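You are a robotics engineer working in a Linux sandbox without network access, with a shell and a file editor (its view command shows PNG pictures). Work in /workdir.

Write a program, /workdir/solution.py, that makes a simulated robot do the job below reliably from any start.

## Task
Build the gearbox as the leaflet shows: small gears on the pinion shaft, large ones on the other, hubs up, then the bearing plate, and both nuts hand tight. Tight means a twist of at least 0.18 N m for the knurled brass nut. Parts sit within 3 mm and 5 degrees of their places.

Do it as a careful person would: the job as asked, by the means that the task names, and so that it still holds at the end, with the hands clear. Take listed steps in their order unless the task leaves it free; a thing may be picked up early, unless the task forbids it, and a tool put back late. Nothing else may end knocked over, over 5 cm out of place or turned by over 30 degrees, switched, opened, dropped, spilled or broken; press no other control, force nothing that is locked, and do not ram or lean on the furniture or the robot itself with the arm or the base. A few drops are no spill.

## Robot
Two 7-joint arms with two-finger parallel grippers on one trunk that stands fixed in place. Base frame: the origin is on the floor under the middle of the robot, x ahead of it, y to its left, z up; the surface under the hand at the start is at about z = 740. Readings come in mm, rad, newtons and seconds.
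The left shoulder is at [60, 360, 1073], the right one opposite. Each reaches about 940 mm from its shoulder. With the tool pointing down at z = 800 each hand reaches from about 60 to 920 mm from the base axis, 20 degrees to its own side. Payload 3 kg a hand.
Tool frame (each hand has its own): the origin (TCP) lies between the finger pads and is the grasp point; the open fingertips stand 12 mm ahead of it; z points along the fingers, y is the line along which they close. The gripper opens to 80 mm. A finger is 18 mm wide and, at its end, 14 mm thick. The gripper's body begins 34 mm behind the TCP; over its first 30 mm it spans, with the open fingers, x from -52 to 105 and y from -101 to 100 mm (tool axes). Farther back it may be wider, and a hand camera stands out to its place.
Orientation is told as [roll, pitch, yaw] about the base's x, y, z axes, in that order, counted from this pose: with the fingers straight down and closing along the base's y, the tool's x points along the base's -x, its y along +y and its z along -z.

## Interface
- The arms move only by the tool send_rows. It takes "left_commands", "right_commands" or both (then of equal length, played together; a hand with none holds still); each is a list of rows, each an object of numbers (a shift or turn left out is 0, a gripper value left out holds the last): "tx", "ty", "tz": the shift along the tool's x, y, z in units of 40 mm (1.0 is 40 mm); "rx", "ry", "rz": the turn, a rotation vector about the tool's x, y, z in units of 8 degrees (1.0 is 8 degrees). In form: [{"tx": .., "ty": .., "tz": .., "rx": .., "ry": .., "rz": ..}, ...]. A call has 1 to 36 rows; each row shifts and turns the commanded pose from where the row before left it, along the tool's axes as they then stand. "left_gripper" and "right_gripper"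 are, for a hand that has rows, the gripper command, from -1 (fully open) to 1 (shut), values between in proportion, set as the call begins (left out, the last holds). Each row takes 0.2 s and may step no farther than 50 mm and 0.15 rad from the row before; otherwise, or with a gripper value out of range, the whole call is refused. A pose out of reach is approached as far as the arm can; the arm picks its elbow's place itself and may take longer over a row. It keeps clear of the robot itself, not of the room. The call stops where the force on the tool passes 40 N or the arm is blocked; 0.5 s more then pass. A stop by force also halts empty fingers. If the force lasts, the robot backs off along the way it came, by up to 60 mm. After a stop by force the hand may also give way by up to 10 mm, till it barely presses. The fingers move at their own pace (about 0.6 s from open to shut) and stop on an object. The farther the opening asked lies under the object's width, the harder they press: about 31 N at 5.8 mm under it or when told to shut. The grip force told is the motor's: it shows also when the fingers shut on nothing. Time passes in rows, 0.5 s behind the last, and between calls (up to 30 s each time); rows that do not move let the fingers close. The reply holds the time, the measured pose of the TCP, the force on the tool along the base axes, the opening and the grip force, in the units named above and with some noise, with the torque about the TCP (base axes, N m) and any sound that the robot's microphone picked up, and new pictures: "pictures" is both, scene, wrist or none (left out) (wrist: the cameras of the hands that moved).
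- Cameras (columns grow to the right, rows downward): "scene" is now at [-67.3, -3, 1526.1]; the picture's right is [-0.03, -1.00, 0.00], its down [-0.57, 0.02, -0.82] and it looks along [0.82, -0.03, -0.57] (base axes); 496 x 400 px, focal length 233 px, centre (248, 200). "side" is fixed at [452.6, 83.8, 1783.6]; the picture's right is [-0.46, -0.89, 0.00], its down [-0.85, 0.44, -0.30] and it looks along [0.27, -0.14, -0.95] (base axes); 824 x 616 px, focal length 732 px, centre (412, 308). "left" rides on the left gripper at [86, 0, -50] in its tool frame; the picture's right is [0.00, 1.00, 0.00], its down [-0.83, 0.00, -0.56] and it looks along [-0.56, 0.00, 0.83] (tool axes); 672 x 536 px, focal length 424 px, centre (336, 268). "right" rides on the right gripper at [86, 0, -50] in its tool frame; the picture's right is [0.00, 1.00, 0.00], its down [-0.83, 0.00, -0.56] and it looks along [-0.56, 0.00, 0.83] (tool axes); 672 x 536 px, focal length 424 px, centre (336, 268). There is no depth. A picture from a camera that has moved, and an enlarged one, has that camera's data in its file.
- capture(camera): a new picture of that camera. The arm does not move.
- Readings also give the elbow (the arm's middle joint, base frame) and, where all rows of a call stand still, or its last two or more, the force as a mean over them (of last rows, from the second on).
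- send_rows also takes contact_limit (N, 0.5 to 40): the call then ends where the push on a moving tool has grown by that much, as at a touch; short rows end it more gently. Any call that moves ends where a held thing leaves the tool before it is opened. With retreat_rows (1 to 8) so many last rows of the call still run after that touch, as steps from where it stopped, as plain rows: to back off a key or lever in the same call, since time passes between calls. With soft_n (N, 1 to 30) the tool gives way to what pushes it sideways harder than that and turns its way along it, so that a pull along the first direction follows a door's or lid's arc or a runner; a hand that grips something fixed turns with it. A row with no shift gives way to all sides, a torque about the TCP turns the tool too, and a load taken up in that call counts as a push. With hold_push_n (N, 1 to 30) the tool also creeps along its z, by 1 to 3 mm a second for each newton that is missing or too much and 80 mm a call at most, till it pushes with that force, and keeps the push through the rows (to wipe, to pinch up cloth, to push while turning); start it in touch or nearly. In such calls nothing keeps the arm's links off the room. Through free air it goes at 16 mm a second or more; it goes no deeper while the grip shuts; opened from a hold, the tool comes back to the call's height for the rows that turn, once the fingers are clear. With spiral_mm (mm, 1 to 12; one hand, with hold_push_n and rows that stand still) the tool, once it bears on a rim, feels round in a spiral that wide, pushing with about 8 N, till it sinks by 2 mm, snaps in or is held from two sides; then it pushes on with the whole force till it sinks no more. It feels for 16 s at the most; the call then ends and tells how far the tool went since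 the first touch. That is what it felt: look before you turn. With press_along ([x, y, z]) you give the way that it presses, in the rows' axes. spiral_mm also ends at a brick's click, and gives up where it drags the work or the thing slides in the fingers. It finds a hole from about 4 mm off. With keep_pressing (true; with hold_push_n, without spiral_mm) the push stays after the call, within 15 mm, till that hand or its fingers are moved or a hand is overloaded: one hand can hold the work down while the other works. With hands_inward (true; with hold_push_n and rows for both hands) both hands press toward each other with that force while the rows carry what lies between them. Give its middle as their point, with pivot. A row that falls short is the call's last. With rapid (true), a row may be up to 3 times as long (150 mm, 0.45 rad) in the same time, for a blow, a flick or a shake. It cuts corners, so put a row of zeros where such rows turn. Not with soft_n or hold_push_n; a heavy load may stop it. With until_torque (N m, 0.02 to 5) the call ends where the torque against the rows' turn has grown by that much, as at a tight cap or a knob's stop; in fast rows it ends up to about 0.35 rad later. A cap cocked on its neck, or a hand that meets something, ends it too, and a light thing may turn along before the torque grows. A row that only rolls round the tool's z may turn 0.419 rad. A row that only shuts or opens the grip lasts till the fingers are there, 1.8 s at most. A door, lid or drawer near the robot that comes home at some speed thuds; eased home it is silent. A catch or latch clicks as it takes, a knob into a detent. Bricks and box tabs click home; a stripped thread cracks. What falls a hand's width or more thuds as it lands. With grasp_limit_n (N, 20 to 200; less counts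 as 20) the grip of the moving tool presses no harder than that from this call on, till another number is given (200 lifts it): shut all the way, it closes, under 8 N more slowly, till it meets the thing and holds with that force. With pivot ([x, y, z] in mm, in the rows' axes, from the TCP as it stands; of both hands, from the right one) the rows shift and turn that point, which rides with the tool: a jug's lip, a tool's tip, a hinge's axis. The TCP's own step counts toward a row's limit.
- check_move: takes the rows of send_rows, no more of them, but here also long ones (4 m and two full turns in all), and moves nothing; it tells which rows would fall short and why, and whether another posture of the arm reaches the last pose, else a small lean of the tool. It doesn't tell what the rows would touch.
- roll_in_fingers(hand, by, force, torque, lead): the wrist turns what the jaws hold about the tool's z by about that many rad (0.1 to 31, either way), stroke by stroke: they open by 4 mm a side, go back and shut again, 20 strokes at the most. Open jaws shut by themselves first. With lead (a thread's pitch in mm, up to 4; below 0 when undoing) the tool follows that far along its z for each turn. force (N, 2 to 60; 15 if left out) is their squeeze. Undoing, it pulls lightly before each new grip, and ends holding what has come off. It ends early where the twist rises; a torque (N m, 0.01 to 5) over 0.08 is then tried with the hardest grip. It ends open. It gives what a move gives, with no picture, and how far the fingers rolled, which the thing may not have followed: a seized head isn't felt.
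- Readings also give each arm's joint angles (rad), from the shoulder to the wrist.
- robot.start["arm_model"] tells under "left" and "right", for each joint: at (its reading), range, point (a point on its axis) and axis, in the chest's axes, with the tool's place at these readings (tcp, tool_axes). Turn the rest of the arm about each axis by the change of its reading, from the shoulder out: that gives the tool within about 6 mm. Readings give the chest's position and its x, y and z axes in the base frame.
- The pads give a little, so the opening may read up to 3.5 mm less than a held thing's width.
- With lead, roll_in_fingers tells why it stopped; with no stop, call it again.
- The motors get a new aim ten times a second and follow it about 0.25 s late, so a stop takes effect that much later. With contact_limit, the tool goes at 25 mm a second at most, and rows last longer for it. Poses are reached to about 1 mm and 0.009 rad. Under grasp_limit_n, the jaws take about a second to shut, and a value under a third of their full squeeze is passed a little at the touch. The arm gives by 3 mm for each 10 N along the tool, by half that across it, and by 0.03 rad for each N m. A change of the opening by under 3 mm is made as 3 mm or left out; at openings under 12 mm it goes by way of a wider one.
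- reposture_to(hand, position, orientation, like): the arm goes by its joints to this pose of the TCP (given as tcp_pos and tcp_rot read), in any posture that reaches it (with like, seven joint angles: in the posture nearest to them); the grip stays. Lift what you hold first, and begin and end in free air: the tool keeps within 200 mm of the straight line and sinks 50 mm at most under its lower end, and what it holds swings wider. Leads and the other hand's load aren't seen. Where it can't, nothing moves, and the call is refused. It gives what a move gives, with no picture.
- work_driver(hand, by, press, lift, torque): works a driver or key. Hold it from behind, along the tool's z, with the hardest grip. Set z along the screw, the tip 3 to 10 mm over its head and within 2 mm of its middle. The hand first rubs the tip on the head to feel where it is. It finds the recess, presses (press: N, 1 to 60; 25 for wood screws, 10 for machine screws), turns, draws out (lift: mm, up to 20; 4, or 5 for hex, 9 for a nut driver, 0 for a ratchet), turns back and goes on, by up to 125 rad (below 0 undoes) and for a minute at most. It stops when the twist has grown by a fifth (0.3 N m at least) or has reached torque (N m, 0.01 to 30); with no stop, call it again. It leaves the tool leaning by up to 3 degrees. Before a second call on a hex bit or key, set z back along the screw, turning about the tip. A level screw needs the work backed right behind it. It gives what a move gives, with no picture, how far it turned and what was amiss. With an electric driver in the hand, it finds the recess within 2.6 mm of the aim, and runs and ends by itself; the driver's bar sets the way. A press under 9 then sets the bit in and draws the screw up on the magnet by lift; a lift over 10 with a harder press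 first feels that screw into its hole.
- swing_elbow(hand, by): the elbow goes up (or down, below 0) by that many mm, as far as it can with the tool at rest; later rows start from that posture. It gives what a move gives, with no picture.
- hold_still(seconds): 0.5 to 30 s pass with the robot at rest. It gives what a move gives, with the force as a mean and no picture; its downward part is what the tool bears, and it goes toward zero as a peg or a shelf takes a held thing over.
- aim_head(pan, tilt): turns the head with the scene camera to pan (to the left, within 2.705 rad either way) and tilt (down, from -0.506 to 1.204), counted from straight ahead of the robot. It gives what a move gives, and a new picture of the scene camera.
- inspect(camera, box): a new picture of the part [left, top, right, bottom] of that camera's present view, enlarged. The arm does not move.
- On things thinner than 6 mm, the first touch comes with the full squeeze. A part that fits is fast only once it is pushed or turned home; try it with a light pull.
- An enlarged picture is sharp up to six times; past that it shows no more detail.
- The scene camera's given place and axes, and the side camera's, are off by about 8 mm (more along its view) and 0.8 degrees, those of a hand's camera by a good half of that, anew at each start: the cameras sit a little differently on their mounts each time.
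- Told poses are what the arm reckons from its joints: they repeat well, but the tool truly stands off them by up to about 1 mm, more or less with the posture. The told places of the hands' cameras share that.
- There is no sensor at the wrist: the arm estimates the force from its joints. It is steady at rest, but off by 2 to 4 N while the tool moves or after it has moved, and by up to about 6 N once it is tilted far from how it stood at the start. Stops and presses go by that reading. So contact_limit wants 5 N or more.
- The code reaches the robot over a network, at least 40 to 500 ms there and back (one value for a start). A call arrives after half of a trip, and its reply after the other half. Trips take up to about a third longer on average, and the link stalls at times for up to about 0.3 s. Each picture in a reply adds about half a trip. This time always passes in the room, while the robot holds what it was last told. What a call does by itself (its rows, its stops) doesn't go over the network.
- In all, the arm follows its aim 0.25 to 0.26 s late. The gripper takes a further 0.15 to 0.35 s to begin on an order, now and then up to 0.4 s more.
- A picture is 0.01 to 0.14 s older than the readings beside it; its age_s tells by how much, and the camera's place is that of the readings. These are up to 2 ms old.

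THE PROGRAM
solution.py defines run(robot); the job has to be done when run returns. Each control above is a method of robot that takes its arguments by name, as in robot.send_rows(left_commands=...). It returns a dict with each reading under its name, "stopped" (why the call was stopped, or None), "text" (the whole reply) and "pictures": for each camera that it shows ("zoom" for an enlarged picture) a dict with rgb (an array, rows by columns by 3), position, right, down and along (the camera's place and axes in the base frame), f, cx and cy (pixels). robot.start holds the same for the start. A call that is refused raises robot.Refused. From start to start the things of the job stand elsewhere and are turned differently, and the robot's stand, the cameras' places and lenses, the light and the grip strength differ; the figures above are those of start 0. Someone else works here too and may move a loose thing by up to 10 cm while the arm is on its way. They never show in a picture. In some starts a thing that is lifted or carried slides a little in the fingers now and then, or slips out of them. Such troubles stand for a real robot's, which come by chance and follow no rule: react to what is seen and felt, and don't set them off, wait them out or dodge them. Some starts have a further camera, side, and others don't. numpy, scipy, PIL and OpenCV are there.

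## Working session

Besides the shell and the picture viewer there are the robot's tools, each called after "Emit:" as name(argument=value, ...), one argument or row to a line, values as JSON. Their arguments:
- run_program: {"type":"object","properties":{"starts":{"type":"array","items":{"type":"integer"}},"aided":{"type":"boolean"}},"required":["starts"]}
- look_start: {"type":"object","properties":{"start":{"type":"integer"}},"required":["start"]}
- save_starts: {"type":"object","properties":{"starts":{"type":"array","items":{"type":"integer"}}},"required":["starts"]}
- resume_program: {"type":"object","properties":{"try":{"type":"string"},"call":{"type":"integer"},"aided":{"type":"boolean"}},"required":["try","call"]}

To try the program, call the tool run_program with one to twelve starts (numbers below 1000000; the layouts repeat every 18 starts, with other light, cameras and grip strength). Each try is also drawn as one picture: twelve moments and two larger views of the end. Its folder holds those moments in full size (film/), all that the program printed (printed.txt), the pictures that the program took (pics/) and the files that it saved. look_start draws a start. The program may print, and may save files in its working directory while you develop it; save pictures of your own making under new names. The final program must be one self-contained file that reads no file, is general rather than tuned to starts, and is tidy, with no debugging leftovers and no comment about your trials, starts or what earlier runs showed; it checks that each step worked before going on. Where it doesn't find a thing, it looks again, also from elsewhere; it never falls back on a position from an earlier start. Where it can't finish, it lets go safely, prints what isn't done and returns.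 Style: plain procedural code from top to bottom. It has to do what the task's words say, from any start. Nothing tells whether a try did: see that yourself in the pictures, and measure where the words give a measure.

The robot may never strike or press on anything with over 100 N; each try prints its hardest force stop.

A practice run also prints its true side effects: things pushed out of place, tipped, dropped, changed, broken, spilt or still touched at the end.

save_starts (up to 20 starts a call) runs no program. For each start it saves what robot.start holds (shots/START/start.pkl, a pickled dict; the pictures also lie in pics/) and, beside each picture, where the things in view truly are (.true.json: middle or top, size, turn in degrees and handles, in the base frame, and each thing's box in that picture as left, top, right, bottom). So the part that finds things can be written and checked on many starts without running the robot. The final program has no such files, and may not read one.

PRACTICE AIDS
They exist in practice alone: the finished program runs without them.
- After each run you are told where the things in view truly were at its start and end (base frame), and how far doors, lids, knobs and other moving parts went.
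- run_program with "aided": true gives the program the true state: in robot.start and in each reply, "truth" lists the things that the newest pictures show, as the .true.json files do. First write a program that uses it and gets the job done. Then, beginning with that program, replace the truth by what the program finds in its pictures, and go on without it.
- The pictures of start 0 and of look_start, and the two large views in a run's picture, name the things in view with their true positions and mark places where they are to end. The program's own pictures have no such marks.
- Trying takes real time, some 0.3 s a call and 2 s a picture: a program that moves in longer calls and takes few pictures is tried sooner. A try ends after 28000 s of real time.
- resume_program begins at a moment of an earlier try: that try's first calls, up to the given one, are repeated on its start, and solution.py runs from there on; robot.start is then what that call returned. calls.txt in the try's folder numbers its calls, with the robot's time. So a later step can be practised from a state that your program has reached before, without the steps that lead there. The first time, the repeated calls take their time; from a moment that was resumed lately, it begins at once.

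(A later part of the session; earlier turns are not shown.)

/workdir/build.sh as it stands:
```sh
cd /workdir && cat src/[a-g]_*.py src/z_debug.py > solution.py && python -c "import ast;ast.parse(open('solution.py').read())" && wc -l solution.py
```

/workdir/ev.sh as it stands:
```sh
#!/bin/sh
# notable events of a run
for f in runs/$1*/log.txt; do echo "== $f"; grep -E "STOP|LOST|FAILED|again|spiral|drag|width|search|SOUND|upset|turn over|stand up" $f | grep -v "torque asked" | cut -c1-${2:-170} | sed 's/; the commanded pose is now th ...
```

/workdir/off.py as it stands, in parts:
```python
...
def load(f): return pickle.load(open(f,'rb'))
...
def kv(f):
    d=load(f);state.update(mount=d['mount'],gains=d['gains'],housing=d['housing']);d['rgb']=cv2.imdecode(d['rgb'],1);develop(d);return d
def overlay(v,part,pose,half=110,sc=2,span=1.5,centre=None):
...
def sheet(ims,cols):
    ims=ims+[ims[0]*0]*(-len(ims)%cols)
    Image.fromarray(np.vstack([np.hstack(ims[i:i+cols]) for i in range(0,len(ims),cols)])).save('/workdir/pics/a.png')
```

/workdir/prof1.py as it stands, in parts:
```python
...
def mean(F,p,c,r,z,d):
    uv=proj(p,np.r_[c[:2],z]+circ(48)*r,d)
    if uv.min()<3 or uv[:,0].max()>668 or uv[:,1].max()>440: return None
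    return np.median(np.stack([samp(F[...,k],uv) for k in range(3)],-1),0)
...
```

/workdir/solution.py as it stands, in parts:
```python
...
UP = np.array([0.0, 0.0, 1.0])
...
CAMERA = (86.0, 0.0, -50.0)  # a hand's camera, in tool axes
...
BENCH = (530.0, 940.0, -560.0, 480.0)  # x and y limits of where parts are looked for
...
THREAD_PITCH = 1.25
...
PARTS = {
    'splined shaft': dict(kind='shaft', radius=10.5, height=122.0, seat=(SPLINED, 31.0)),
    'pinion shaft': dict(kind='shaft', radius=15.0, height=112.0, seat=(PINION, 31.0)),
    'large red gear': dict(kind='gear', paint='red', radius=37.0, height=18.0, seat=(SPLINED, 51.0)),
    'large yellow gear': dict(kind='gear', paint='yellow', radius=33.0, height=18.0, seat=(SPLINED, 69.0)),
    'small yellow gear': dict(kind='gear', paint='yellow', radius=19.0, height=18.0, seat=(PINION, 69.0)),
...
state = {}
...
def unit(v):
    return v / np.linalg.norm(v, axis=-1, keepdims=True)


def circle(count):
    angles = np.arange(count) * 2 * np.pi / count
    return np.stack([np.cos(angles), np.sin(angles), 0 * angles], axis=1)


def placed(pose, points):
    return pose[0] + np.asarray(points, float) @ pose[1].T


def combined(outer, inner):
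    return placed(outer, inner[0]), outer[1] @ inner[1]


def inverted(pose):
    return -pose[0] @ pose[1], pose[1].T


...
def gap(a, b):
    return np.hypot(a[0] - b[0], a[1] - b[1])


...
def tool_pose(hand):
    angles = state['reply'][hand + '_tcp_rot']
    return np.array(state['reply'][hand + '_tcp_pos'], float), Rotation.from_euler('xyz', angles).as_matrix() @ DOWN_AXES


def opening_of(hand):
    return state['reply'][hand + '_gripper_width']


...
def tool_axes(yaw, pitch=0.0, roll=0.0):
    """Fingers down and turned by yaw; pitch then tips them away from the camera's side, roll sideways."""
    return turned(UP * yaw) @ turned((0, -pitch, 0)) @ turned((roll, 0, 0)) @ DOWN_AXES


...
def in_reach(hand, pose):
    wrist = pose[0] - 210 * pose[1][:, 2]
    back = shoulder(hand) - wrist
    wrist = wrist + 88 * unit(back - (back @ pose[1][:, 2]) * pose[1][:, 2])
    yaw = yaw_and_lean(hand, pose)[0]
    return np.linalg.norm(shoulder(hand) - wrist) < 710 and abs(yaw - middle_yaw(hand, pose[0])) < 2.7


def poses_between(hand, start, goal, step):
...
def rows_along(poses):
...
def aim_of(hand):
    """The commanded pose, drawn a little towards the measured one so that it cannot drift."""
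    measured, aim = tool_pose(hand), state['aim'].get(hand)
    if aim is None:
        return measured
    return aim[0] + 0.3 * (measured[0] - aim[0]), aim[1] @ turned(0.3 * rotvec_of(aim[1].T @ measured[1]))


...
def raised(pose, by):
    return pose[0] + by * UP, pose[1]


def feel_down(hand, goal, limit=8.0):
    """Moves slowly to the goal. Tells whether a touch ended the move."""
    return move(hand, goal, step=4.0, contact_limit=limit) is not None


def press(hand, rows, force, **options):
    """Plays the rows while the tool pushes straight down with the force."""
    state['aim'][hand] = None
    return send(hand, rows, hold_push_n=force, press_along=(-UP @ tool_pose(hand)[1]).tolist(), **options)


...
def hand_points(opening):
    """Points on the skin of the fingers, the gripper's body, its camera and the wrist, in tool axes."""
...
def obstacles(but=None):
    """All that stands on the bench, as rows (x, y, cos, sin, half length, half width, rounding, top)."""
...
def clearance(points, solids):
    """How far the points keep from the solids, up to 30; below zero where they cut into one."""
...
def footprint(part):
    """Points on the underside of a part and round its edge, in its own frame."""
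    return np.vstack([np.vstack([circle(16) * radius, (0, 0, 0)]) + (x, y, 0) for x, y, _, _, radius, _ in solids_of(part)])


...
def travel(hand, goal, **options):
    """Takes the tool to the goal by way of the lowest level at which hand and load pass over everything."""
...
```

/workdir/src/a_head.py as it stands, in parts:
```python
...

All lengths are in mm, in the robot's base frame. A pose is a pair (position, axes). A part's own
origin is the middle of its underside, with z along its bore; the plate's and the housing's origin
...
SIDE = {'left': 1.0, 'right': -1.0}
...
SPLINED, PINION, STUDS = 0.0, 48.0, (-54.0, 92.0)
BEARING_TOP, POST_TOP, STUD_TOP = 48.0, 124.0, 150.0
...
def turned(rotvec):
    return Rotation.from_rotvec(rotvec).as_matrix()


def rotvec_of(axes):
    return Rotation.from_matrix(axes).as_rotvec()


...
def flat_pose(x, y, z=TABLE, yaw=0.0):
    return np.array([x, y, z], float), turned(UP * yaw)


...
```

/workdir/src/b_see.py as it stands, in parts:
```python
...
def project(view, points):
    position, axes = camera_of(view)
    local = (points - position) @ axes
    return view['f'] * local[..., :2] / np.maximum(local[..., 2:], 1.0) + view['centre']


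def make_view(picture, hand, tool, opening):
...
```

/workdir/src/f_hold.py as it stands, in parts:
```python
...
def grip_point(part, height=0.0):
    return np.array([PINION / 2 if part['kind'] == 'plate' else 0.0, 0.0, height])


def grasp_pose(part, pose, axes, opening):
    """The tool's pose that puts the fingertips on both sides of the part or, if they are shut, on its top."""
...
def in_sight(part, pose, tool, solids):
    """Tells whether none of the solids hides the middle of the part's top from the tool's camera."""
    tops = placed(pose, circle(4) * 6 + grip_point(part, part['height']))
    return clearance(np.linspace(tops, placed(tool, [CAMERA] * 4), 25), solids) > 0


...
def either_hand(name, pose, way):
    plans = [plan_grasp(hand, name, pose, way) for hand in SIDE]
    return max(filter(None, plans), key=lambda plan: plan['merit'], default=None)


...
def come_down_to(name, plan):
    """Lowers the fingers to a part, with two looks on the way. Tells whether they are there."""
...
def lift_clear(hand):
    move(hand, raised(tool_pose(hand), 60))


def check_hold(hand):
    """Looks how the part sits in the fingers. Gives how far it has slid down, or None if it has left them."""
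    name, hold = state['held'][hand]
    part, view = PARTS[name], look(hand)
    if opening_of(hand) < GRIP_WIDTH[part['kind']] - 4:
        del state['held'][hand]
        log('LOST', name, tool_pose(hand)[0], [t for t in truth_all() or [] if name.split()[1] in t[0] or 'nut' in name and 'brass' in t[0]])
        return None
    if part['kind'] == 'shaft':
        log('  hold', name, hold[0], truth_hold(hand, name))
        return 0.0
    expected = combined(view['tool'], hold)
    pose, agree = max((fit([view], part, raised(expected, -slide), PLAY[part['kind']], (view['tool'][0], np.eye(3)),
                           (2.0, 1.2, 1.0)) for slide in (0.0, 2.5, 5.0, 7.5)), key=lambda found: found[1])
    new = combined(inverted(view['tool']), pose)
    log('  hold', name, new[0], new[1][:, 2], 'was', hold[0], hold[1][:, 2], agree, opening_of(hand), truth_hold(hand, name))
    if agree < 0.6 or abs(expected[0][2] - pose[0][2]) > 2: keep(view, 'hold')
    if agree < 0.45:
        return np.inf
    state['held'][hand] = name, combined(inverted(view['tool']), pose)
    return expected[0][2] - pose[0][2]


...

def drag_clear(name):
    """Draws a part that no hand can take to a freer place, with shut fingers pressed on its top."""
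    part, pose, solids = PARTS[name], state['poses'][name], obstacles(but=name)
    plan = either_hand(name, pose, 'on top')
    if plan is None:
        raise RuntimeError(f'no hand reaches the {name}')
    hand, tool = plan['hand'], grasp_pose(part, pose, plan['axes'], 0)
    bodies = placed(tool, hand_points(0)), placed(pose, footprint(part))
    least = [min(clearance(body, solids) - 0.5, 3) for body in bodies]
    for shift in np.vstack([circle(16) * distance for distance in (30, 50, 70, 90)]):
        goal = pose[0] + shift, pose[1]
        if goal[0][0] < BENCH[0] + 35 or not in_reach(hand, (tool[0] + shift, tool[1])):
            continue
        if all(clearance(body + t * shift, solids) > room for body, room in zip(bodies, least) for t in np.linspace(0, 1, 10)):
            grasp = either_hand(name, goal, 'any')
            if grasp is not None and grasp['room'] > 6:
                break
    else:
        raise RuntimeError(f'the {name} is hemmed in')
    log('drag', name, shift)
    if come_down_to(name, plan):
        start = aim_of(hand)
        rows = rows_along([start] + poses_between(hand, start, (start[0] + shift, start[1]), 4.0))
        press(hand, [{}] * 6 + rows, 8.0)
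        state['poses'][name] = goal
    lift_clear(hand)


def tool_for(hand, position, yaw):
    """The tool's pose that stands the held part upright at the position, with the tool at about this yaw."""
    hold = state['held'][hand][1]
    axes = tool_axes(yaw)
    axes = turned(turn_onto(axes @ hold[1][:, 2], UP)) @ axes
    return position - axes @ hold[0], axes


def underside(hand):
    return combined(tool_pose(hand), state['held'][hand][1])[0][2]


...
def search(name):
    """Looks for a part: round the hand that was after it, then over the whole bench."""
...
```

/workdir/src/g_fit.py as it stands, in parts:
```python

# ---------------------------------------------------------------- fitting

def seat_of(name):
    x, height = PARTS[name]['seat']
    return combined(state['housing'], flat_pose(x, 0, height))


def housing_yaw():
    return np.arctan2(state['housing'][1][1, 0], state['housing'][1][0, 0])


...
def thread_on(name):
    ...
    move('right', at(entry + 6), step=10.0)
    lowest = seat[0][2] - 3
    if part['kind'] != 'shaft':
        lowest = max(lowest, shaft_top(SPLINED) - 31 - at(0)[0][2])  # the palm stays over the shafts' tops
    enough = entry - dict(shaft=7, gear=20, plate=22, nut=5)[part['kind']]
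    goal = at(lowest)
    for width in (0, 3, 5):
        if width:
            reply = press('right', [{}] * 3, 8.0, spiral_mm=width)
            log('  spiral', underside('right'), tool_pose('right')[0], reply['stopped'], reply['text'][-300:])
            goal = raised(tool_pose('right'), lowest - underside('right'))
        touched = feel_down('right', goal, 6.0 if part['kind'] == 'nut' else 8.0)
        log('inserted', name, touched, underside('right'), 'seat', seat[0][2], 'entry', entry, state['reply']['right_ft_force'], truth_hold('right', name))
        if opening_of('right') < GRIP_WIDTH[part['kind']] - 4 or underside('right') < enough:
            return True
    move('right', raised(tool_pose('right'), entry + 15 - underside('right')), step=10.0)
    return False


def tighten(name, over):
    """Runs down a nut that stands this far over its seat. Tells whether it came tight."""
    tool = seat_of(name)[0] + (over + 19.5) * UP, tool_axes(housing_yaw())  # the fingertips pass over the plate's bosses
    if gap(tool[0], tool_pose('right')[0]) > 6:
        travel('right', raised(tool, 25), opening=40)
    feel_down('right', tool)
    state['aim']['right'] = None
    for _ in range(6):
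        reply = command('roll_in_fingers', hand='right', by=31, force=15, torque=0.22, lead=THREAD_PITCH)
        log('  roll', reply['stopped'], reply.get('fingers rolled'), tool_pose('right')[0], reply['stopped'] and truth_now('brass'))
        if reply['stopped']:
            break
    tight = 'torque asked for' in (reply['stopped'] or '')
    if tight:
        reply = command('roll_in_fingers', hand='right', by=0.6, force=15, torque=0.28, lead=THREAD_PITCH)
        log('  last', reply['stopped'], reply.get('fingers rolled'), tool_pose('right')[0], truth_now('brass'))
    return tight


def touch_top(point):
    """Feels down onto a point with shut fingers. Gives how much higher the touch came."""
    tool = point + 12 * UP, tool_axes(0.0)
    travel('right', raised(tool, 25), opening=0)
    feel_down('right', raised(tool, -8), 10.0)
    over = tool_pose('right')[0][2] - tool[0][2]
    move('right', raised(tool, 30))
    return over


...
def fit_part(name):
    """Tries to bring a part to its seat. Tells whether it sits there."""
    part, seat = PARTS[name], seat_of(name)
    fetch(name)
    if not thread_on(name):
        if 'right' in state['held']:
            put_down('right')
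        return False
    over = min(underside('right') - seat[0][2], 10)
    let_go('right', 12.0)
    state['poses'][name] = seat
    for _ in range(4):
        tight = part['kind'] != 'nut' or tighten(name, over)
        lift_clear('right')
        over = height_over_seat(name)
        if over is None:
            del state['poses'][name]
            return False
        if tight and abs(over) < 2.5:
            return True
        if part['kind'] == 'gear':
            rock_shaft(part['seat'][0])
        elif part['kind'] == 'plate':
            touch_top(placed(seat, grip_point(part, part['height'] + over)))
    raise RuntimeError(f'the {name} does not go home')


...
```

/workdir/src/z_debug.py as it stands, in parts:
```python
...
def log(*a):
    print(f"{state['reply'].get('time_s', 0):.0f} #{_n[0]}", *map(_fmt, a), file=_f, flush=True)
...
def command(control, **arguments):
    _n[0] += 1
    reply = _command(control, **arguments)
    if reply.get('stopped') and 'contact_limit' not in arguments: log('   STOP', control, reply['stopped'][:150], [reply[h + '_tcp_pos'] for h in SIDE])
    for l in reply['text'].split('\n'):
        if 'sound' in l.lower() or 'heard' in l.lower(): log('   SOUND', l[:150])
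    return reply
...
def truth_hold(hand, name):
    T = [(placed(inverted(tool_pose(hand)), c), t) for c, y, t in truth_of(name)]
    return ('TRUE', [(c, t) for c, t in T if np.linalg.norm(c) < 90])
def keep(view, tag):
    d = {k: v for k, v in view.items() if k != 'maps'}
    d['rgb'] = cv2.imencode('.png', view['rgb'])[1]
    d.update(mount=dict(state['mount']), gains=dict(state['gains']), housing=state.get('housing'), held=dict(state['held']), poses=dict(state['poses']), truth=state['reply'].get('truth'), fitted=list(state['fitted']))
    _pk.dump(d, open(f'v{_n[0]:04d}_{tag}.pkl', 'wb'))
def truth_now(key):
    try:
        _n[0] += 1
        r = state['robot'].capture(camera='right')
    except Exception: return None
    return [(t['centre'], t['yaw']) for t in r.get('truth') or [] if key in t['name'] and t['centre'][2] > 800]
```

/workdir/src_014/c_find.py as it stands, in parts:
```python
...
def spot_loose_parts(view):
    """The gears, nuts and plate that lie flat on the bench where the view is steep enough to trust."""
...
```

```bash
cd /workdir && cp -r src src_019 && python - <<'EOF'
import re
p='src/f_hold.py';s=open(p).read()
s=s.replace('''    """Tells whether none of the solids hides the middle of the part's top from the tool's camera."""
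    tops = placed(pose, circle(4) * 6 + grip_point(part, part['height']))
    return clearance(np.linspace(tops, placed(tool, [CAMERA] * 4), 25), solids) > 0
''','''    """Tells whether the tool's camera sees the middle of the part's top steeply enough, and past the solids."""
    tops, eyes = placed(pose, circle(4) * 6 + grip_point(part, part['height'])), placed(tool, [CAMERA] * 4)
    return unit(eyes - tops)[0, 2] > 0.42 and clearance(np.linspace(tops, eyes, 25), solids) > 0
''')
a=s.index('def drag_clear');b=s.index('def tool_for')
s=s[:a]+'''def way_out(name, hand, tool):
    """The shift that takes a hemmed-in part most directly away from its neighbours, to where it can be taken."""
    pose, solids = state['poses'][name], obstacles(but=name)
    bodies = placed(tool, hand_points(0)), placed(pose, footprint(PARTS[name]))
    ways = []
    for shift in np.vstack([circle(16) * distance for distance in (45, 70, 100)]):
        rooms = np.array([[clearance(body + t * shift, solids) for t in np.linspace(0, 1, 12)] for body in bodies])
        free = (rooms.min(axis=1) > np.minimum(rooms[:, 0] - 0.5, 3)).all()
        if free and pose[0][0] + shift[0] > BENCH[0] + 35 and in_reach(hand, (tool[0] + shift, tool[1])):
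            ways.append((rooms.clip(0, 20).mean() - 0.08 * np.linalg.norm(shift), shift))
    for _, shift in sorted(ways, key=lambda way: -way[0]):
        grasps = [either_hand(name, (pose[0] + t * shift, pose[1]), 'any') for t in (0.75, 1.0)]
        if all(grasp is not None and grasp['room'] > 6 for grasp in grasps):
            return shift
    raise RuntimeError(f'the {name} is hemmed in')


def drag_clear(name):
    """Draws a part that no hand can take to a freer place, with shut fingers pressed on its top."""
    pose = state['poses'][name]
    plan = either_hand(name, pose, 'on top')
    if plan is None:
        raise RuntimeError(f'no hand reaches the {name}')
    hand = plan['hand']
    shift = way_out(name, hand, grasp_pose(PARTS[name], pose, plan['axes'], 0))
    log('drag', name, shift)
    if come_down_to(name, plan):
        start = aim_of(hand)
        rows = rows_along([start] + poses_between(hand, start, (start[0] + shift, start[1]), 4.0))
        press(hand, [{}] * 6 + rows, 8.0, contact_limit=25.0)
        log('  dragged', tool_pose(hand)[0] - start[0], state['reply']['stopped'])
        state['poses'][name] = pose[0] + (tool_pose(hand)[0] - start[0]) * (1, 1, 0), pose[1]
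    lift_clear(hand)


'''+s[b:]
s=s.replace('''    new = combined(inverted(view['tool']), pose)
    log('  hold', name, new[0], new[1][:, 2], 'was', hold[0], hold[1][:, 2], agree, opening_of(hand), truth_hold(hand, name))
    if agree < 0.6 or abs(expected[0][2] - pose[0][2]) > 2: keep(view, 'hold')
''','''    log('  hold', name, combined(inverted(view['tool']), pose)[0], 'was', hold[0], agree, opening_of(hand), truth_hold(hand, name))
    keep(view, 'hold', agree < 0.6 or abs(expected[0][2] - pose[0][2]) > 2)
''')
open(p,'w').write(s)

p='src/z_debug.py';s=open(p).read()
s=s.replace("def keep(view, tag):\n","def keep(view, tag, when=True):\n    if not when: return\n")
open(p,'w').write(s)

p='src/g_fit.py';s=open(p).read()
s=s.replace('''            reply = press('right', [{}] * 3, 8.0, spiral_mm=width)
            log('  spiral', underside('right'), tool_pose('right')[0], reply['stopped'], reply['text'][-300:])
''','''            press('right', [{}] * 3, 8.0, spiral_mm=width)
            log('  spiral', underside('right'), tool_pose('right')[0], state['reply']['stopped'], state['reply']['text'][-300:])
''')
s=s.replace('''        touched = feel_down('right', goal, 6.0 if part['kind'] == 'nut' else 8.0)
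        log('inserted', name, touched, underside''','''        feel_down('right', goal, 6.0 if part['kind'] == 'nut' else 8.0)
        log('inserted', name, bool(state['reply']['stopped']), underside''')
a=s.index('def tighten');b=s.index('def touch_top')
s=s[:a]+'''def tighten(name, over):
    """Runs down a nut that stands this far over its seat. Tells whether it came tight."""
    torque = float(np.clip(PAD_GRIP * state['squeeze'], TIGHT + 0.01, 0.25))
    for _ in range(6):
        tool = seat_of(name)[0] + (max(over, 0) + 20) * UP, tool_axes(housing_yaw())  # the tips clear the plate's bosses
        if gap(tool[0], tool_pose('right')[0]) > 6:
            travel('right', raised(tool, 25), opening=40)
        feel_down('right', tool)
        state['aim']['right'] = None
        reply = command('roll_in_fingers', hand='right', by=31, force=15, torque=torque, lead=THREAD_PITCH)
        log('  roll', torque, over, reply['stopped'], reply.get('fingers rolled'), tool_pose('right')[0], reply['stopped'] and truth_now('brass'))
        if reply['stopped']:
            break
        over -= reply['fingers rolled'] * THREAD_PITCH / (2 * np.pi)
        if over < -1.5:
            torque = max(torque - 0.02, TIGHT + 0.005)
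    tight = 'torque asked for' in (reply['stopped'] or '')
    if tight:
        command('roll_in_fingers', hand='right', by=0.6, force=15, torque=0.28, lead=THREAD_PITCH)
        log('  last', state['reply']['stopped'], state['reply'].get('fingers rolled'), tool_pose('right')[0], truth_now('brass'))
    return tight


'''+s[b:]
s=s.replace('''    over = min(underside('right') - seat[0][2], 10)
''','''    over = min(underside('right') - seat[0][2], 10)
    state['squeeze'] = state['reply']['right_finger_force']
''')
s=s.replace('''# ---------------------------------------------------------------- fitting

''','''# ---------------------------------------------------------------- fitting

TIGHT = 0.18  # N m
PAD_GRIP = 0.0095  # the twist that the pads hold on a nut, in N m for each newton of squeeze


''')
open(p,'w').write(s)
EOF
cat > clean.py <<'EOF'
# builds the final file: the sources without their debugging lines
import glob,ast,re
out=[]
for f in sorted(glob.glob('/workdir/src/[a-g]_*.py')):
    out+=[l for l in open(f).read().rstrip('\n').split('\n') if not re.match(r'\s*(log|keep)\(',l)]
s='\n'.join(out)+'\n'
ast.parse(s)
assert 'truth' not in s and 'keep(' not in s
open('/workdir/solution.py','w').write(s)
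print(len(out),'lines; longest',max(map(len,out)))
EOF
python clean.py; python -m pyflakes solution.py 2>&1 | head; sh build.sh
```

```text
1250 lines; longest 126
python3.13: No module named pyflakes
1324 solution.py
```

Emit:
run_program(
  starts=[19,13,24],
  aided=true,
)

```text
start 19: the program ran to its end; ended at 213 s after 121 calls; force stops 0; side effects: none; picture: runs/020_start19/film.png
truly, at the start (base frame, mm): pinion shaft middle [887.0, -235.0, 804.0], turned -87.0 degrees; splined shaft middle [890.0, -305.0, 809.0], turned -87.0 degrees; large red marked gear middle [609.0, -213.0, 749.0], turned -58.0 degrees; large yellow marked gear middle [698.0, 169.0, 749.0], turned -106.0 degrees; small yellow marked gear middle [629.0, -318.0, 749.0], turned 63.0 degrees; large green marked gear middle [780.0, -245.0, 749.0], turned -171.0 degrees; small green marked gear middle [581.0, 186.0, 749.0], turned 140.0 degrees; large blue marked gear middle [786.0, -346.0, 749.0], turned -142.0 degrees; small blue marked gear middle [714.0, 327.0, 749.0], turned 152.0 degrees; bearing plate middle [644.0, -37.0, 746.0], turned -98.0 degrees; knurled brass nut middle [580.0, -33.0, 747.0], turned 10.0 degrees; knurled brass nut middle [773.0, 150.0, 747.0], turned 13.0 degrees
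truly, at the end (base frame, mm): pinion shaft middle [760.0, -46.0, 827.0], turned -101.0 degrees; splined shaft middle [760.0, -94.0, 832.0], turned -79.0 degrees; large red marked gear middle [760.0, -94.0, 800.0], turned -13.0 degrees; large yellow marked gear middle [760.0, -94.0, 818.0], turned -58.0 degrees; small yellow marked gear middle [629.0, -318.0, 749.0], turned 63.0 degrees; large green marked gear middle [780.0, -245.0, 749.0], turned -171.0 degrees; small green marked gear middle [581.0, 186.0, 749.0], turned 140.0 degrees; large blue marked gear middle [786.0, -346.0, 749.0], turned -142.0 degrees; small blue marked gear middle [714.0, 327.0, 749.0], turned 152.0 degrees; bearing plate middle [644.0, -37.0, 746.0], turned -98.0 degrees; knurled brass nut middle [580.0, -33.0, 747.0], turned 10.0 degrees; knurled brass nut middle [773.0, 150.0, 747.0], turned 13.0 degrees
Stopped, as the small yellow gear is hemmed in. Not fitted: small yellow gear, large green gear, small green gear, large blue gear, small blue gear, bearing plate, first nut, second nut

start 13: the program ran to its end; ended at 928 s after 330 calls; force stops 0; side effects: none; picture: runs/020_start13/film.png
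truly, at the start (base frame, mm): pinion shaft middle [853.0, -258.0, 804.0], turned -105.0 degrees; splined shaft middle [835.0, -326.0, 809.0], turned -105.0 degrees; large red marked gear middle [608.0, -251.0, 749.0], turned -76.0 degrees; large yellow marked gear middle [722.0, 210.0, 749.0], turned -132.0 degrees; small yellow marked gear middle [616.0, -358.0, 749.0], turned 68.0 degrees; large green marked gear middle [717.0, -218.0, 749.0], turned -154.0 degrees; small green marked gear middle [579.0, 201.0, 749.0], turned 121.0 degrees; large blue marked gear middle [703.0, -391.0, 749.0], turned -173.0 degrees; small blue marked gear middle [735.0, 332.0, 749.0], turned 128.0 degrees; bearing plate middle [630.0, -76.0, 746.0], turned -81.0 degrees; knurled brass nut middle [606.0, 131.0, 747.0], turned 20.0 degrees; knurled brass nut middle [829.0, 134.0, 747.0], turned 15.0 degrees
truly, at the end (base frame, mm): pinion shaft middle [760.0, -46.0, 827.0], turned -122.0 degrees; splined shaft middle [760.0, -94.0, 832.0], turned -100.0 degrees; large red marked gear middle [760.0, -94.0, 800.0], turned -17.0 degrees; large yellow marked gear middle [760.0, -94.0, 818.0], turned -95.0 degrees; small yellow marked gear middle [760.0, -46.0, 818.0], turned 110.0 degrees; large green marked gear middle [760.0, -94.0, 836.0], turned -110.0 degrees; small green marked gear middle [760.0, -46.0, 836.0], turned 163.0 degrees; large blue marked gear middle [760.0, -94.0, 854.0], turned -134.0 degrees; small blue marked gear middle [760.0, -46.0, 854.0], turned 169.0 degrees; bearing plate middle [760.0, -75.0, 870.0], turned -90.0 degrees; knurled brass nut middle [760.0, -148.0, 881.0], turned 59.0 degrees; knurled brass nut middle [760.0, -2.0, 881.0], turned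 72.0 degrees

start 24: the program ran to its end; ended at 1023 s after 356 calls; force stops 0; side effects: none; picture: runs/020_start24/film.png
truly, at the start (base frame, mm): pinion shaft middle [848.0, -262.0, 804.0], turned -88.0 degrees; splined shaft middle [851.0, -332.0, 809.0], turned -88.0 degrees; large red marked gear middle [610.0, -239.0, 749.0], turned -86.0 degrees; large yellow marked gear middle [740.0, 202.0, 749.0], turned -95.0 degrees; small yellow marked gear middle [710.0, -437.0, 749.0], turned 88.0 degrees; large green marked gear middle [715.0, -208.0, 749.0], turned -137.0 degrees; small green marked gear middle [653.0, 92.0, 749.0], turned 99.0 degrees; large blue marked gear middle [729.0, -348.0, 749.0], turned -137.0 degrees; small blue marked gear middle [592.0, 286.0, 749.0], turned 168.0 degrees; bearing plate middle [581.0, -60.0, 746.0], turned -74.0 degrees; knurled brass nut middle [672.0, 162.0, 747.0], turned 16.0 degrees; knurled brass nut middle [842.0, 118.0, 747.0], turned 8.0 degrees
truly, at the end (base frame, mm): pinion shaft middle [760.0, -46.0, 827.0], turned -93.0 degrees; splined shaft middle [760.0, -94.0, 832.0], turned -87.0 degrees; large red marked gear middle [760.0, -94.0, 800.0], turned -37.0 degrees; large yellow marked gear middle [760.0, -94.0, 818.0], turned -51.0 degrees; small yellow marked gear middle [760.0, -46.0, 818.0], turned 138.0 degrees; large green marked gear middle [760.0, -94.0, 836.0], turned -93.0 degrees; small green marked gear middle [760.0, -46.0, 836.0], turned -168.0 degrees; large blue marked gear middle [760.0, -94.0, 854.0], turned -98.0 degrees; small blue marked gear middle [760.0, -46.0, 854.0], turned -156.0 degrees; bearing plate middle [760.0, -75.0, 870.0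], turned -90.0 degrees; knurled brass nut middle [760.0, -148.0, 881.0], turned 59.0 degrees; knurled brass nut middle [760.0, -2.0, 881.0], turned 55.0 degrees
```

```bash
cd /workdir && tail -8 runs/020_start19/log.txt | cut -c1-600; sh ev.sh 020; grep -E "roll|last" runs/020_start13/log.txt | cut -c1-220; grep -E "small yellow|drag" runs/017_start19/log.txt | cut -c1-220
```

```text
176 #102 come down right large yellow gear [610.0 100.0 763.0] (0.682 [0.000 -0.000 0.000]) room 11.56 42.5
181 #104   sight large yellow gear [610.2 98.2 740.0] 1.000
185 #106   sight large yellow gear [610.3 98.2 740.0] 1.000
191 #110   hold large yellow gear [0.289 -0.439 23.9] was [0.440 -0.026 23.7] 1.000 25.1 (TRUE (([-0.101 0.344 14.70] 0)))
195 #112   hold large yellow gear [0.340 -0.020 24.1] was [0.289 -0.439 23.9] 1.000 25.1 (TRUE (([-0.428 0.025 14.41] 0)))
200 #114 inserted large yellow gear False 837.8 seat 809.0 entry 893.0 (-0.400 -0.500 -2.50) (TRUE (([-0.156 0.240 14.90] 0)))
206 #118   seated large yellow gear 0.801 0.289 (((760.0 -94.0 818.0) -58.0 0))
206 #119 FAILED the small yellow gear is hemmed in ((pinion shaft (760.0 -46.0 827.0) 0) (splined shaft (760.0 -94.0 832.0) 0) (large red mark (760.0 -94.0 800.0) 0) (large yellow m (760.0 -94.0 818.0) 0) (small yellow m (629.0 -318.0 749.0) 0) (large green ma (780.0 -245.0 749.0) 0) (small green ma (581.0 186.0 749.0) 0) (large blue mar (786.0 -346.0 749.0) 0) (small blue mar (714.0 327.0 749.0) 0) (bearing plate (644.0 -37.0 746.0) 0) (knurled brass  (580.0 -33.0 747.0) 0) (knurled brass  (773.0 150.0 747.0) 0) (shaft block (888.0 -270.0 752.0) 0) (leaflet (1058.0 74.0 873.0) 0))
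== runs/020_start13/log.txt
349 #177    STOP  row 5 (right hand): the torque grew by the amount asked ((479.7 398.2 1001.8) (760.0 -47
690 #283 drag second nut [0.000 45.0 0.000]
710 #288   dragged [0.618 43.3 -0.849] None
== runs/020_start19/log.txt
206 #119 FAILED the small yellow gear is hemmed in ((pinion shaft (760.0 -46.0 827.0) 0) (splined shaft (760.0 -94.0 832.0) 0) (large red mark (760.0 -94.0 800.0) 0) (lar
== runs/020_start24/log.txt
209 #122 search small yellow gear right ((715.0 -93.6 950) 0.000 -0.300) False
212 #124 search small yellow gear right ((715.0 -93.6 950) 0.800 -0.300) False
216 #126 search small yellow gear right ((600 -290 1040) 0.000 -0.100) True
316 #183    STOP  row 4 (right hand): the held thing left the tool ((480.9 400.5 999.9) (728.4 -347.4 883.
317 #185 LOST large blue gear [728.5 -347.3 883.4] ((large blue mar (729.0 -345.0 749.0) 0) (small blue mar (592.0 286.0 749.0) 0))
319 #187 search large blue gear right ((728.5 -347.3 950) 0.807 -0.300) True
488 #278    STOP  row 3 (right hand): it sank and bears again, or is held from two sides ((479.9 399.7 999
488 #278   spiral 882.1 [759.9 -146.8 895.7] stopped in row 3 (right hand): it sank and bears again, or is held from two sides
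stopped in row 3 (right hand): it sank and bears again, or is held from two sides
702 #292 drag second nut [0.000 45.0 0.000]
721 #298   dragged [1.86 41.6 -1.78] None
726 #301   again 70 None
592 #273   roll 0.190 8.33 None 19.02 [760.1 -149.3 899.2] None
660 #275   roll 0.190 4.54 None 18.85 [759.9 -149.2 895.6] None
679 #277    STOP roll_in_fingers the twist at the wrist rose to the torque asked for ((480.5 399.5 999.8) (759.8 -149.3 895.4))
679 #278   roll 0.190 0.792 the twist at the wrist rose to the torque asked for 0.035 [759.8 -149.3 895.4] (((760.0 -148.0 881.0) 60.0))
686 #280   last None 0.593 [760.2 -149.3 895.3] (((760.0 -148.0 881.0) 59.0))
827 #318   roll 0.190 7.75 None 18.68 [760.5 -3.30 898.9] None
894 #320   roll 0.190 4.03 None 18.68 [760.5 -2.80 895.6] None
912 #322    STOP roll_in_fingers the twist at the wrist rose to the torque asked for ((479.5 400.7 998.8) (760.3 -2.70 893.8))
912 #323   roll 0.190 0.317 the twist at the wrist rose to the torque asked for 0.367 [760.3 -2.70 893.8] (((760.0 -148.0 881.0) 59.0) ((760.0 -2.00 881.0) 72.0))
919 #325   last None 0.593 [759.9 -2.80 893.6] (((760.0 -148.0 881.0) 59.0) ((760.0 -2.00 881.0) 72.0))
68 #39 poses {bearing plate: [641.5 -55.6 740.0], large red gear: [608.9 -213.9 740.0], large green gear: [780.0 -245.4 740.0], first nut: [580.0 -33.4 740.0], small yellow gear: [628.5 -319.0 740.0], large blue gear: [7
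208 #120 come down right small yellow gear [628.5 -319.0 763.0] (0.757 [0.000 -0.000 0.000]) room 30.0 42.5
212 #122   sight small yellow gear [628.8 -318.7 740.0] 1.000
215 #124   sight small yellow gear [629.1 -318.7 740.0] 1.000
220 #128   hold small yellow gear [-0.057 -0.118 22.4] [0.004 0.003 -1.000] was [-0.049 -0.052 22.5] [0.002 0.004 -1.000] 1.000 23.7 (TRUE (([-0.734 -0.005 13.50] 0)))
225 #130   hold small yellow gear [-0.053 0.046 22.2] [0.004 0.002 -1.000] was [-0.057 -0.118 22.4] [0.004 0.003 -1.000] 1.000 23.7 (TRUE (([-0.368 0.232 13.80] 0)))
229 #132 inserted small yellow gear False 838.6 seat 809.0 entry 883.0 (-1.80 -1.000 -2.80) (TRUE (([-0.398 -0.368 13.80] 0)))
236 #136   seated small yellow gear 0.705 -0.443 (((759.0 -46.0 818.0) 124.0 0))
379 #215 drag bearing plate [-11.48 27.7 0.000]
678 #276 drag second nut [30.0 0.000 0.000]
716 #293 drag second nut [30.0 0.000 0.000]
749 #307 drag second nut [30.0 0.000 0.000]
789 #325 drag second nut [30.0 0.000 0.000]
```

View /workdir/runs/020_start19/film.png

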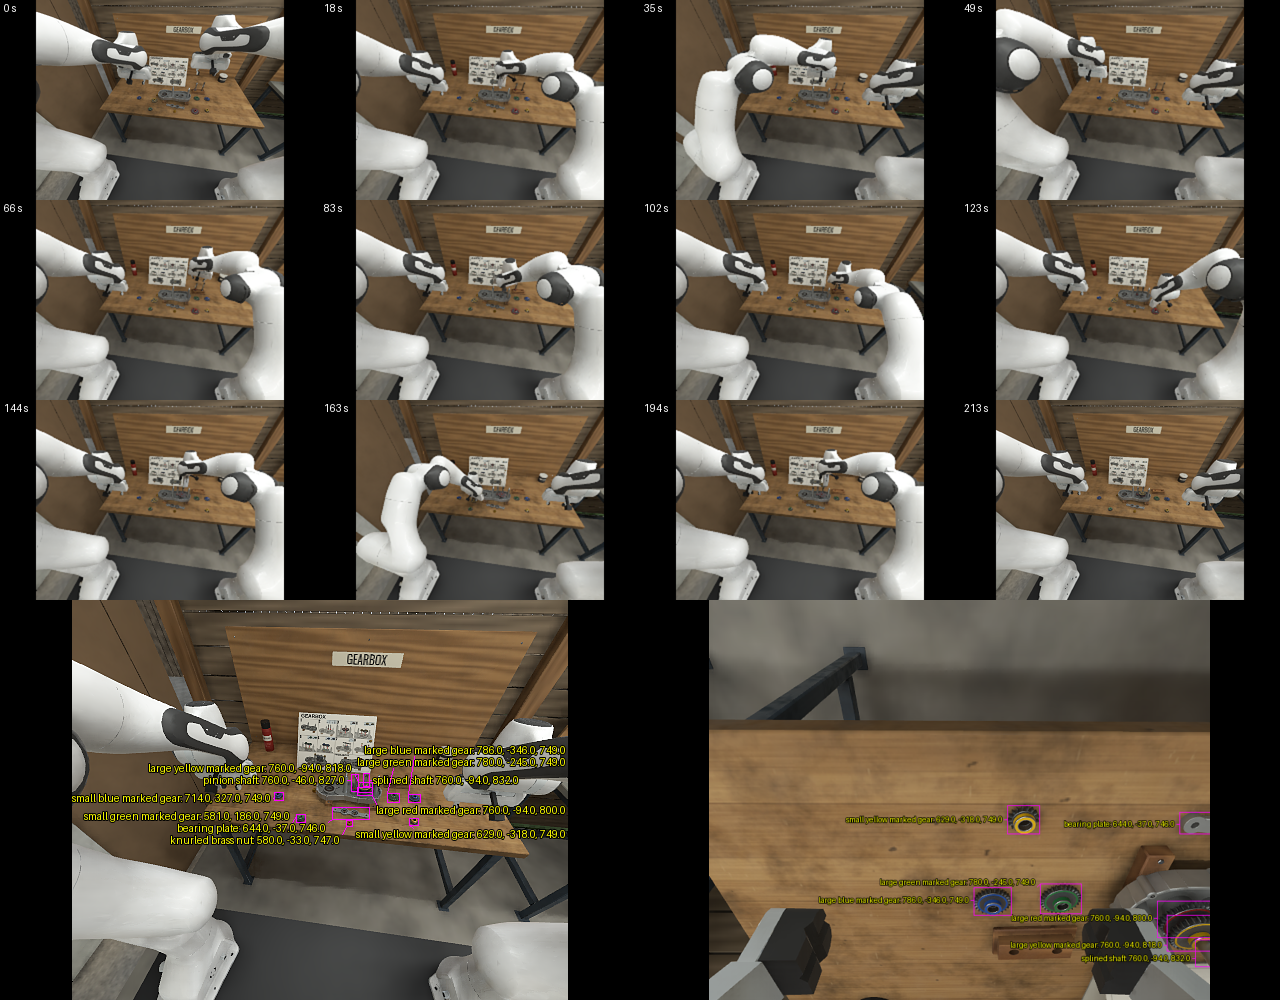

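```bash
cd /workdir && grep -E "poses|calib" runs/020_start19/log.txt | cut -c1-900; grep -E "poses" runs/017_start19/log.txt | cut -c1-900; ls runs/020_start19/ runs/020_start19/pics | head -60
```

```text
19 #13 calibrate right [-0.477 -1.70 2.73 -0.002 0.008 -0.003] [759.9 -94.8 740.0] 1.000
45 #28 calibrate left [-0.954 -3.20 0.714 -0.000 -0.002 0.006] [760.5 -93.9 740.0] 1.000
67 #39 poses {bearing plate: [641.9 -56.2 740.0], large red gear: [609.1 -213.7 740.0], large green gear: [779.9 -245.3 740.0], first nut: [773.7 149.9 740.0], small yellow gear: [625.2 -312.9 740.0], large blue gear: [786.3 -346.6 740.0], small green gear: [581.1 186.4 740.0], large yellow gear: [699.2 168.7 740.0], second nut: [631.1 -319.3 740.0], small blue gear: [714.4 327.1 740.0], pinion shaft: [886.3 -235.8 748.0], splined shaft: [889.0 -305.7 748.0]}
68 #39 poses {bearing plate: [641.5 -55.6 740.0], large red gear: [608.9 -213.9 740.0], large green gear: [780.0 -245.4 740.0], first nut: [580.0 -33.4 740.0], small yellow gear: [628.5 -319.0 740.0], large blue gear: [785.9 -347.1 740.0], small green gear: [580.9 187.0 740.0], large yellow gear: [698.9 168.7 740.0], small blue gear: [714.2 327.1 740.0], second nut: [773.4 150.1 740.0], pinion shaft: [886.6 -235.5 748.0], splined shaft: [889.5 -305.5 748.0]}
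runs/020_start19/:
calls.txt
film
film.png
log.txt
pics
printed.txt
solution.py

runs/020_start19/pics:
000_left.json
000_left.png
000_right.json
000_right.png
000_scene.json
000_scene.png
000_side.json
000_side.png
003_right.json
003_right.png
006_right.json
006_right.png
008_right.json
008_right.png
011_right.json
011_right.png
013_right.json
013_right.png
016_right.json
016_right.png
018_right.json
018_right.png
021_right.json
021_right.png
025_left.json
025_left.png
027_left.json
027_left.png
030_left.json
030_left.png
033_left.json
033_left.png
035_left.json
035_left.png
038_left.json
038_left.png
040_left.json
040_left.png
043_left.json
043_left.png
047_right.json
047_right.png
050_right.json
050_right.png
052_right.json
052_right.png
059_right.json
059_right.png
061_right.json
061_right.png
```

```bash
cd /workdir && cat runs/020_start19/pics/016_right.json; cat > rp.py <<'EOF'
exec(open('/workdir/off.py').read())
import json,re
_CAMAX=np.array([[0,1,0],[-0.83,0,-0.56],[-0.56,0,0.83]],float).T
def setup(run):
    state['mount']={};state['gains']={h:np.ones(3) for h in SIDE}
    for l in open(run+'/log.txt'):
        m=re.search(r'calibrate (\w+) \[(.*?)\] \[(.*?)\]',l)
        if m:
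            state['mount'][m[1]]=np.array(m[2].split(),float)
            if m[1]=='right': state['housing']=flat_pose(*np.array(m[3].split(),float),np.pi/2)
def rview(f,opening=80):
    j=json.load(open(f.replace('.png','.json')));hand='left' if 'left' in os.path.basename(f) else 'right'
    p=dict(j);p['rgb']=np.array(Image.open(f).convert('RGB'))
    A=np.array([p['right'],p['down'],p['along']],float).T
    T=turned(rotvec_of(A@np.linalg.inv(_CAMAX)));tool=(np.array(p['position'])-T@np.array(CAMERA),T)
    return make_view(p,hand,tool,opening)
def set_gains(run,hand):
    fs=sorted(glob.glob(run+f'/pics/0[0-4]*_{hand}.png'))[1:]
    vs=[rview(f) for f in (fs[1:6] if hand=='right' else fs[:5])]
    steel=placed(state['housing'],np.vstack([circle(40)*17+(x,0,BEARING_TOP) for x in (SPLINED,PINION)]))
    px=[project(v,steel).round().astype(int).clip(0,np.array(v['rgb'].shape[1::-1])-1) for v in vs]
    g=np.median(np.vstack([v['rgb'][p[:,1],p[:,0]] for v,p in zip(vs,px)]),axis=0);state['gains'][hand]=g.mean()/g
def open_run(run):
    setup(run);set_gains(run,'right');set_gains(run,'left')
EOF
cat > t17.py <<'EOF'
exec(open('/workdir/rp.py').read())
import sys
run=sys.argv[1];open_run(run)
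for f in sorted(glob.glob(run+'/pics/0[1-4]*_[lr]*.png')):
    v=rview(f);print(f[-13:],v['tool'][0].round(),[(n,p[0][:2].round().tolist(),round(float(a),2)) for n,p,a in spot_loose_parts(v)])
EOF
python t17.py runs/020_start19
```

```text
{"position": [726.7, -157.2, 980.8], "right": [-0.9624, 0.2717, -0.0043], "down": [0.2228, 0.7979, 0.5602], "along": [0.1557, 0.5382, -0.8283], "f": 424.3, "cx": 336.0, "cy": 268.0, "age_s": 0.026}011_right.png [751. -74. 932.] []
013_right.png [751. -75. 931.] []
016_right.png [750. -74. 931.] [('nut', [581.0, -34.0], 1.0), ('bearing plate', [642.0, -56.0], 0.97)]
018_right.png [ 600. -290. 1041.] [('nut', [580.0, -34.0], 0.95), ('bearing plate', [641.0, -56.0], 1.0), ('large red gear', [609.0, -213.0], 0.99), ('small yellow gear', [629.0, -319.0], 0.91), ('large green gear', [780.0, -245.0], 0.94), ('large blue gear', [786.0, -346.0], 0.87)]
021_right.png [ 560.  -60. 1002.] [('nut', [580.0, -34.0], 0.89), ('nut', [631.0, -319.0], 0.63), ('bearing plate', [641.0, -56.0], 0.99), ('large red gear', [609.0, -214.0], 1.0), ('large yellow gear', [698.0, 168.0], 0.94), ('small yellow gear', [625.0, -313.0], 0.62), ('small green gear', [580.0, 186.0], 1.0), ('large green gear', [780.0, -245.0], 0.97), ('large blue gear', [786.0, -346.0], 0.97)]
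/025_left.png [ 653.   -2. 1030.] [('nut', [581.0, -33.0], 0.9), ('bearing plate', [642.0, -55.0], 0.89), ('large red gear', [610.0, -213.0], 1.0), ('large yellow gear', [699.0, 169.0], 1.0), ('small green gear', [581.0, 187.0], 1.0), ('large green gear', [781.0, -245.0], 0.86)]
/027_left.png [ 653.  -42. 1030.] [('nut', [581.0, -33.0], 0.55), ('bearing plate', [642.0, -56.0], 0.88), ('large red gear', [610.0, -213.0], 1.0), ('large yellow gear', [699.0, 168.0], 0.99), ('large green gear', [781.0, -245.0], 0.8), ('large blue gear', [787.0, -346.0], 0.86)]
/030_left.png [704. -42. 930.] [('nut', [581.0, -33.0], 0.96), ('bearing plate', [642.0, -56.0], 0.92), ('large yellow gear', [699.0, 169.0], 0.74)]
/033_left.png [703. -42. 931.] [('bearing plate', [642.0, -56.0], 1.0), ('large green gear', [781.0, -245.0], 0.9)]
/035_left.png [704. -42. 930.] [('nut', [580.0, -33.0], 0.96), ('bearing plate', [642.0, -55.0], 0.88), ('large red gear', [609.0, -213.0], 1.0)]
/038_left.png [ 591.  291. 1040.] [('nut', [773.0, 149.0], 0.56), ('large yellow gear', [699.0, 168.0], 0.95), ('small green gear', [581.0, 186.0], 1.0), ('small blue gear', [714.0, 327.0], 0.81)]
/040_left.png [ 792.  210. 1000.] [('nut', [580.0, -34.0], 0.74), ('bearing plate', [642.0, -56.0], 0.71), ('large yellow gear', [699.0, 169.0], 0.99)]
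/043_left.png [ 771.  250. 1000.] [('nut', [773.0, 150.0], 0.6), ('large yellow gear', [699.0, 169.0], 1.0), ('small blue gear', [714.0, 327.0], 1.0)]
047_right.png [ 817. -368.  950.] [('large green gear', [780.0, -245.0], 1.0), ('large blue gear', [786.0, -346.0], 1.0)]
```

```bash
cd /workdir && cat > t18.py <<'EOF'
exec(open('/workdir/rp.py').read())
run='runs/020_start19';open_run(run)
v=rview(run+'/pics/021_right.png')
print(project(v,np.array([629,-319,758.])))
ims=[overlay(v,PARTS['first nut'],flat_pose(631,-319),50,4),overlay(v,PARTS['small yellow gear'],flat_pose(625,-313),50,4),overlay(v,PARTS['small yellow gear'],flat_pose(629,-318.5),50,4)]
sheet(ims,3)
EOF
python t18.py
```

```text
[1.09369170e-01 2.52942709e+02]
```

View /workdir/pics/a.png

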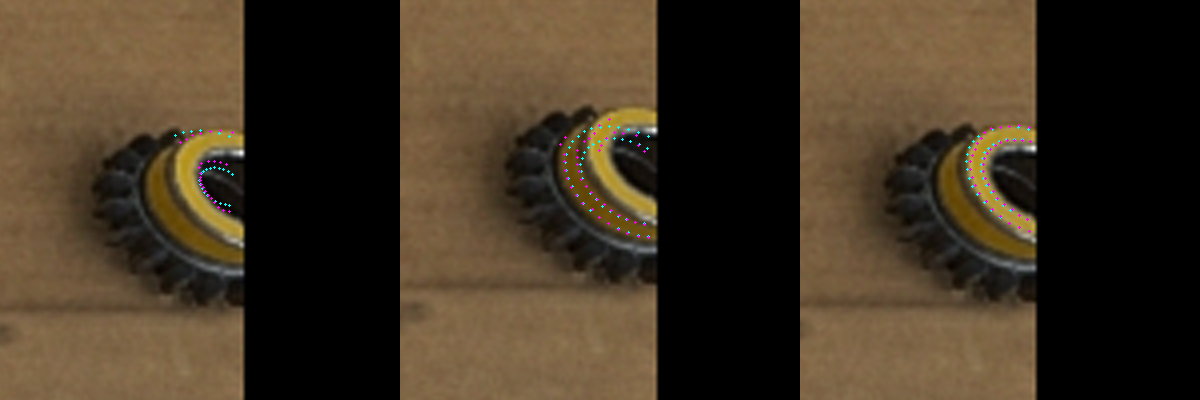

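```bash
cd /workdir && ls runs/015_start11/*.pkl runs/017_start12/*.pkl; cat > t19.py <<'EOF'
exec(open('/workdir/off.py').read())
def crop(v,c,half=50,sc=3):
    c=project(v,np.array(c,float));M=np.array([[-sc,0,sc*(half+c[0])],[0,-sc,sc*(half+c[1])]],float)
    return cv2.warpAffine(v['rgb'],M,(2*half*sc,2*half*sc),flags=cv2.INTER_CUBIC)
ims=[]
for f in sorted(glob.glob('runs/015_start11/v*_unseen.pkl'))[:4]: ims.append(crop(kv(f),(626,79,750)))
for f in sorted(glob.glob('runs/017_start12/v*_search.pkl'))[:4]: ims.append(crop(kv(f),(670,-195,750),75,2))
sheet(ims,4)
EOF
python t19.py
```

```text
runs/015_start11/v0146_hold.pkl
runs/015_start11/v0326_unseen.pkl
runs/015_start11/v0331_unseen.pkl
runs/015_start11/v0338_unseen.pkl
runs/015_start11/v0343_unseen.pkl
runs/015_start11/v0345_unseen.pkl
runs/015_start11/v0350_unseen.pkl
runs/015_start11/v0357_unseen.pkl
runs/015_start11/v0362_unseen.pkl
runs/015_start11/v0367_unseen.pkl
runs/015_start11/v0372_unseen.pkl
runs/015_start11/v0377_unseen.pkl
runs/015_start11/v0382_unseen.pkl
runs/015_start11/v0384_unseen.pkl
runs/015_start11/v0389_unseen.pkl
runs/017_start12/v0149_search.pkl
runs/017_start12/v0151_search.pkl
runs/017_start12/v0153_search.pkl
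runs/017_start12/v0155_search.pkl
runs/017_start12/v0157_search.pkl
runs/017_start12/v0159_search.pkl
runs/017_start12/v0161_search.pkl
runs/017_start12/v0163_search.pkl
runs/017_start12/v0165_search.pkl
runs/017_start12/v0167_search.pkl
runs/017_start12/v0170_search.pkl
runs/017_start12/v0172_search.pkl
runs/017_start12/v0174_search.pkl
runs/017_start12/v0176_search.pkl
runs/017_start12/v0178_search.pkl
runs/017_start12/v0180_search.pkl
runs/017_start12/v0182_search.pkl
runs/017_start12/v0184_search.pkl
```

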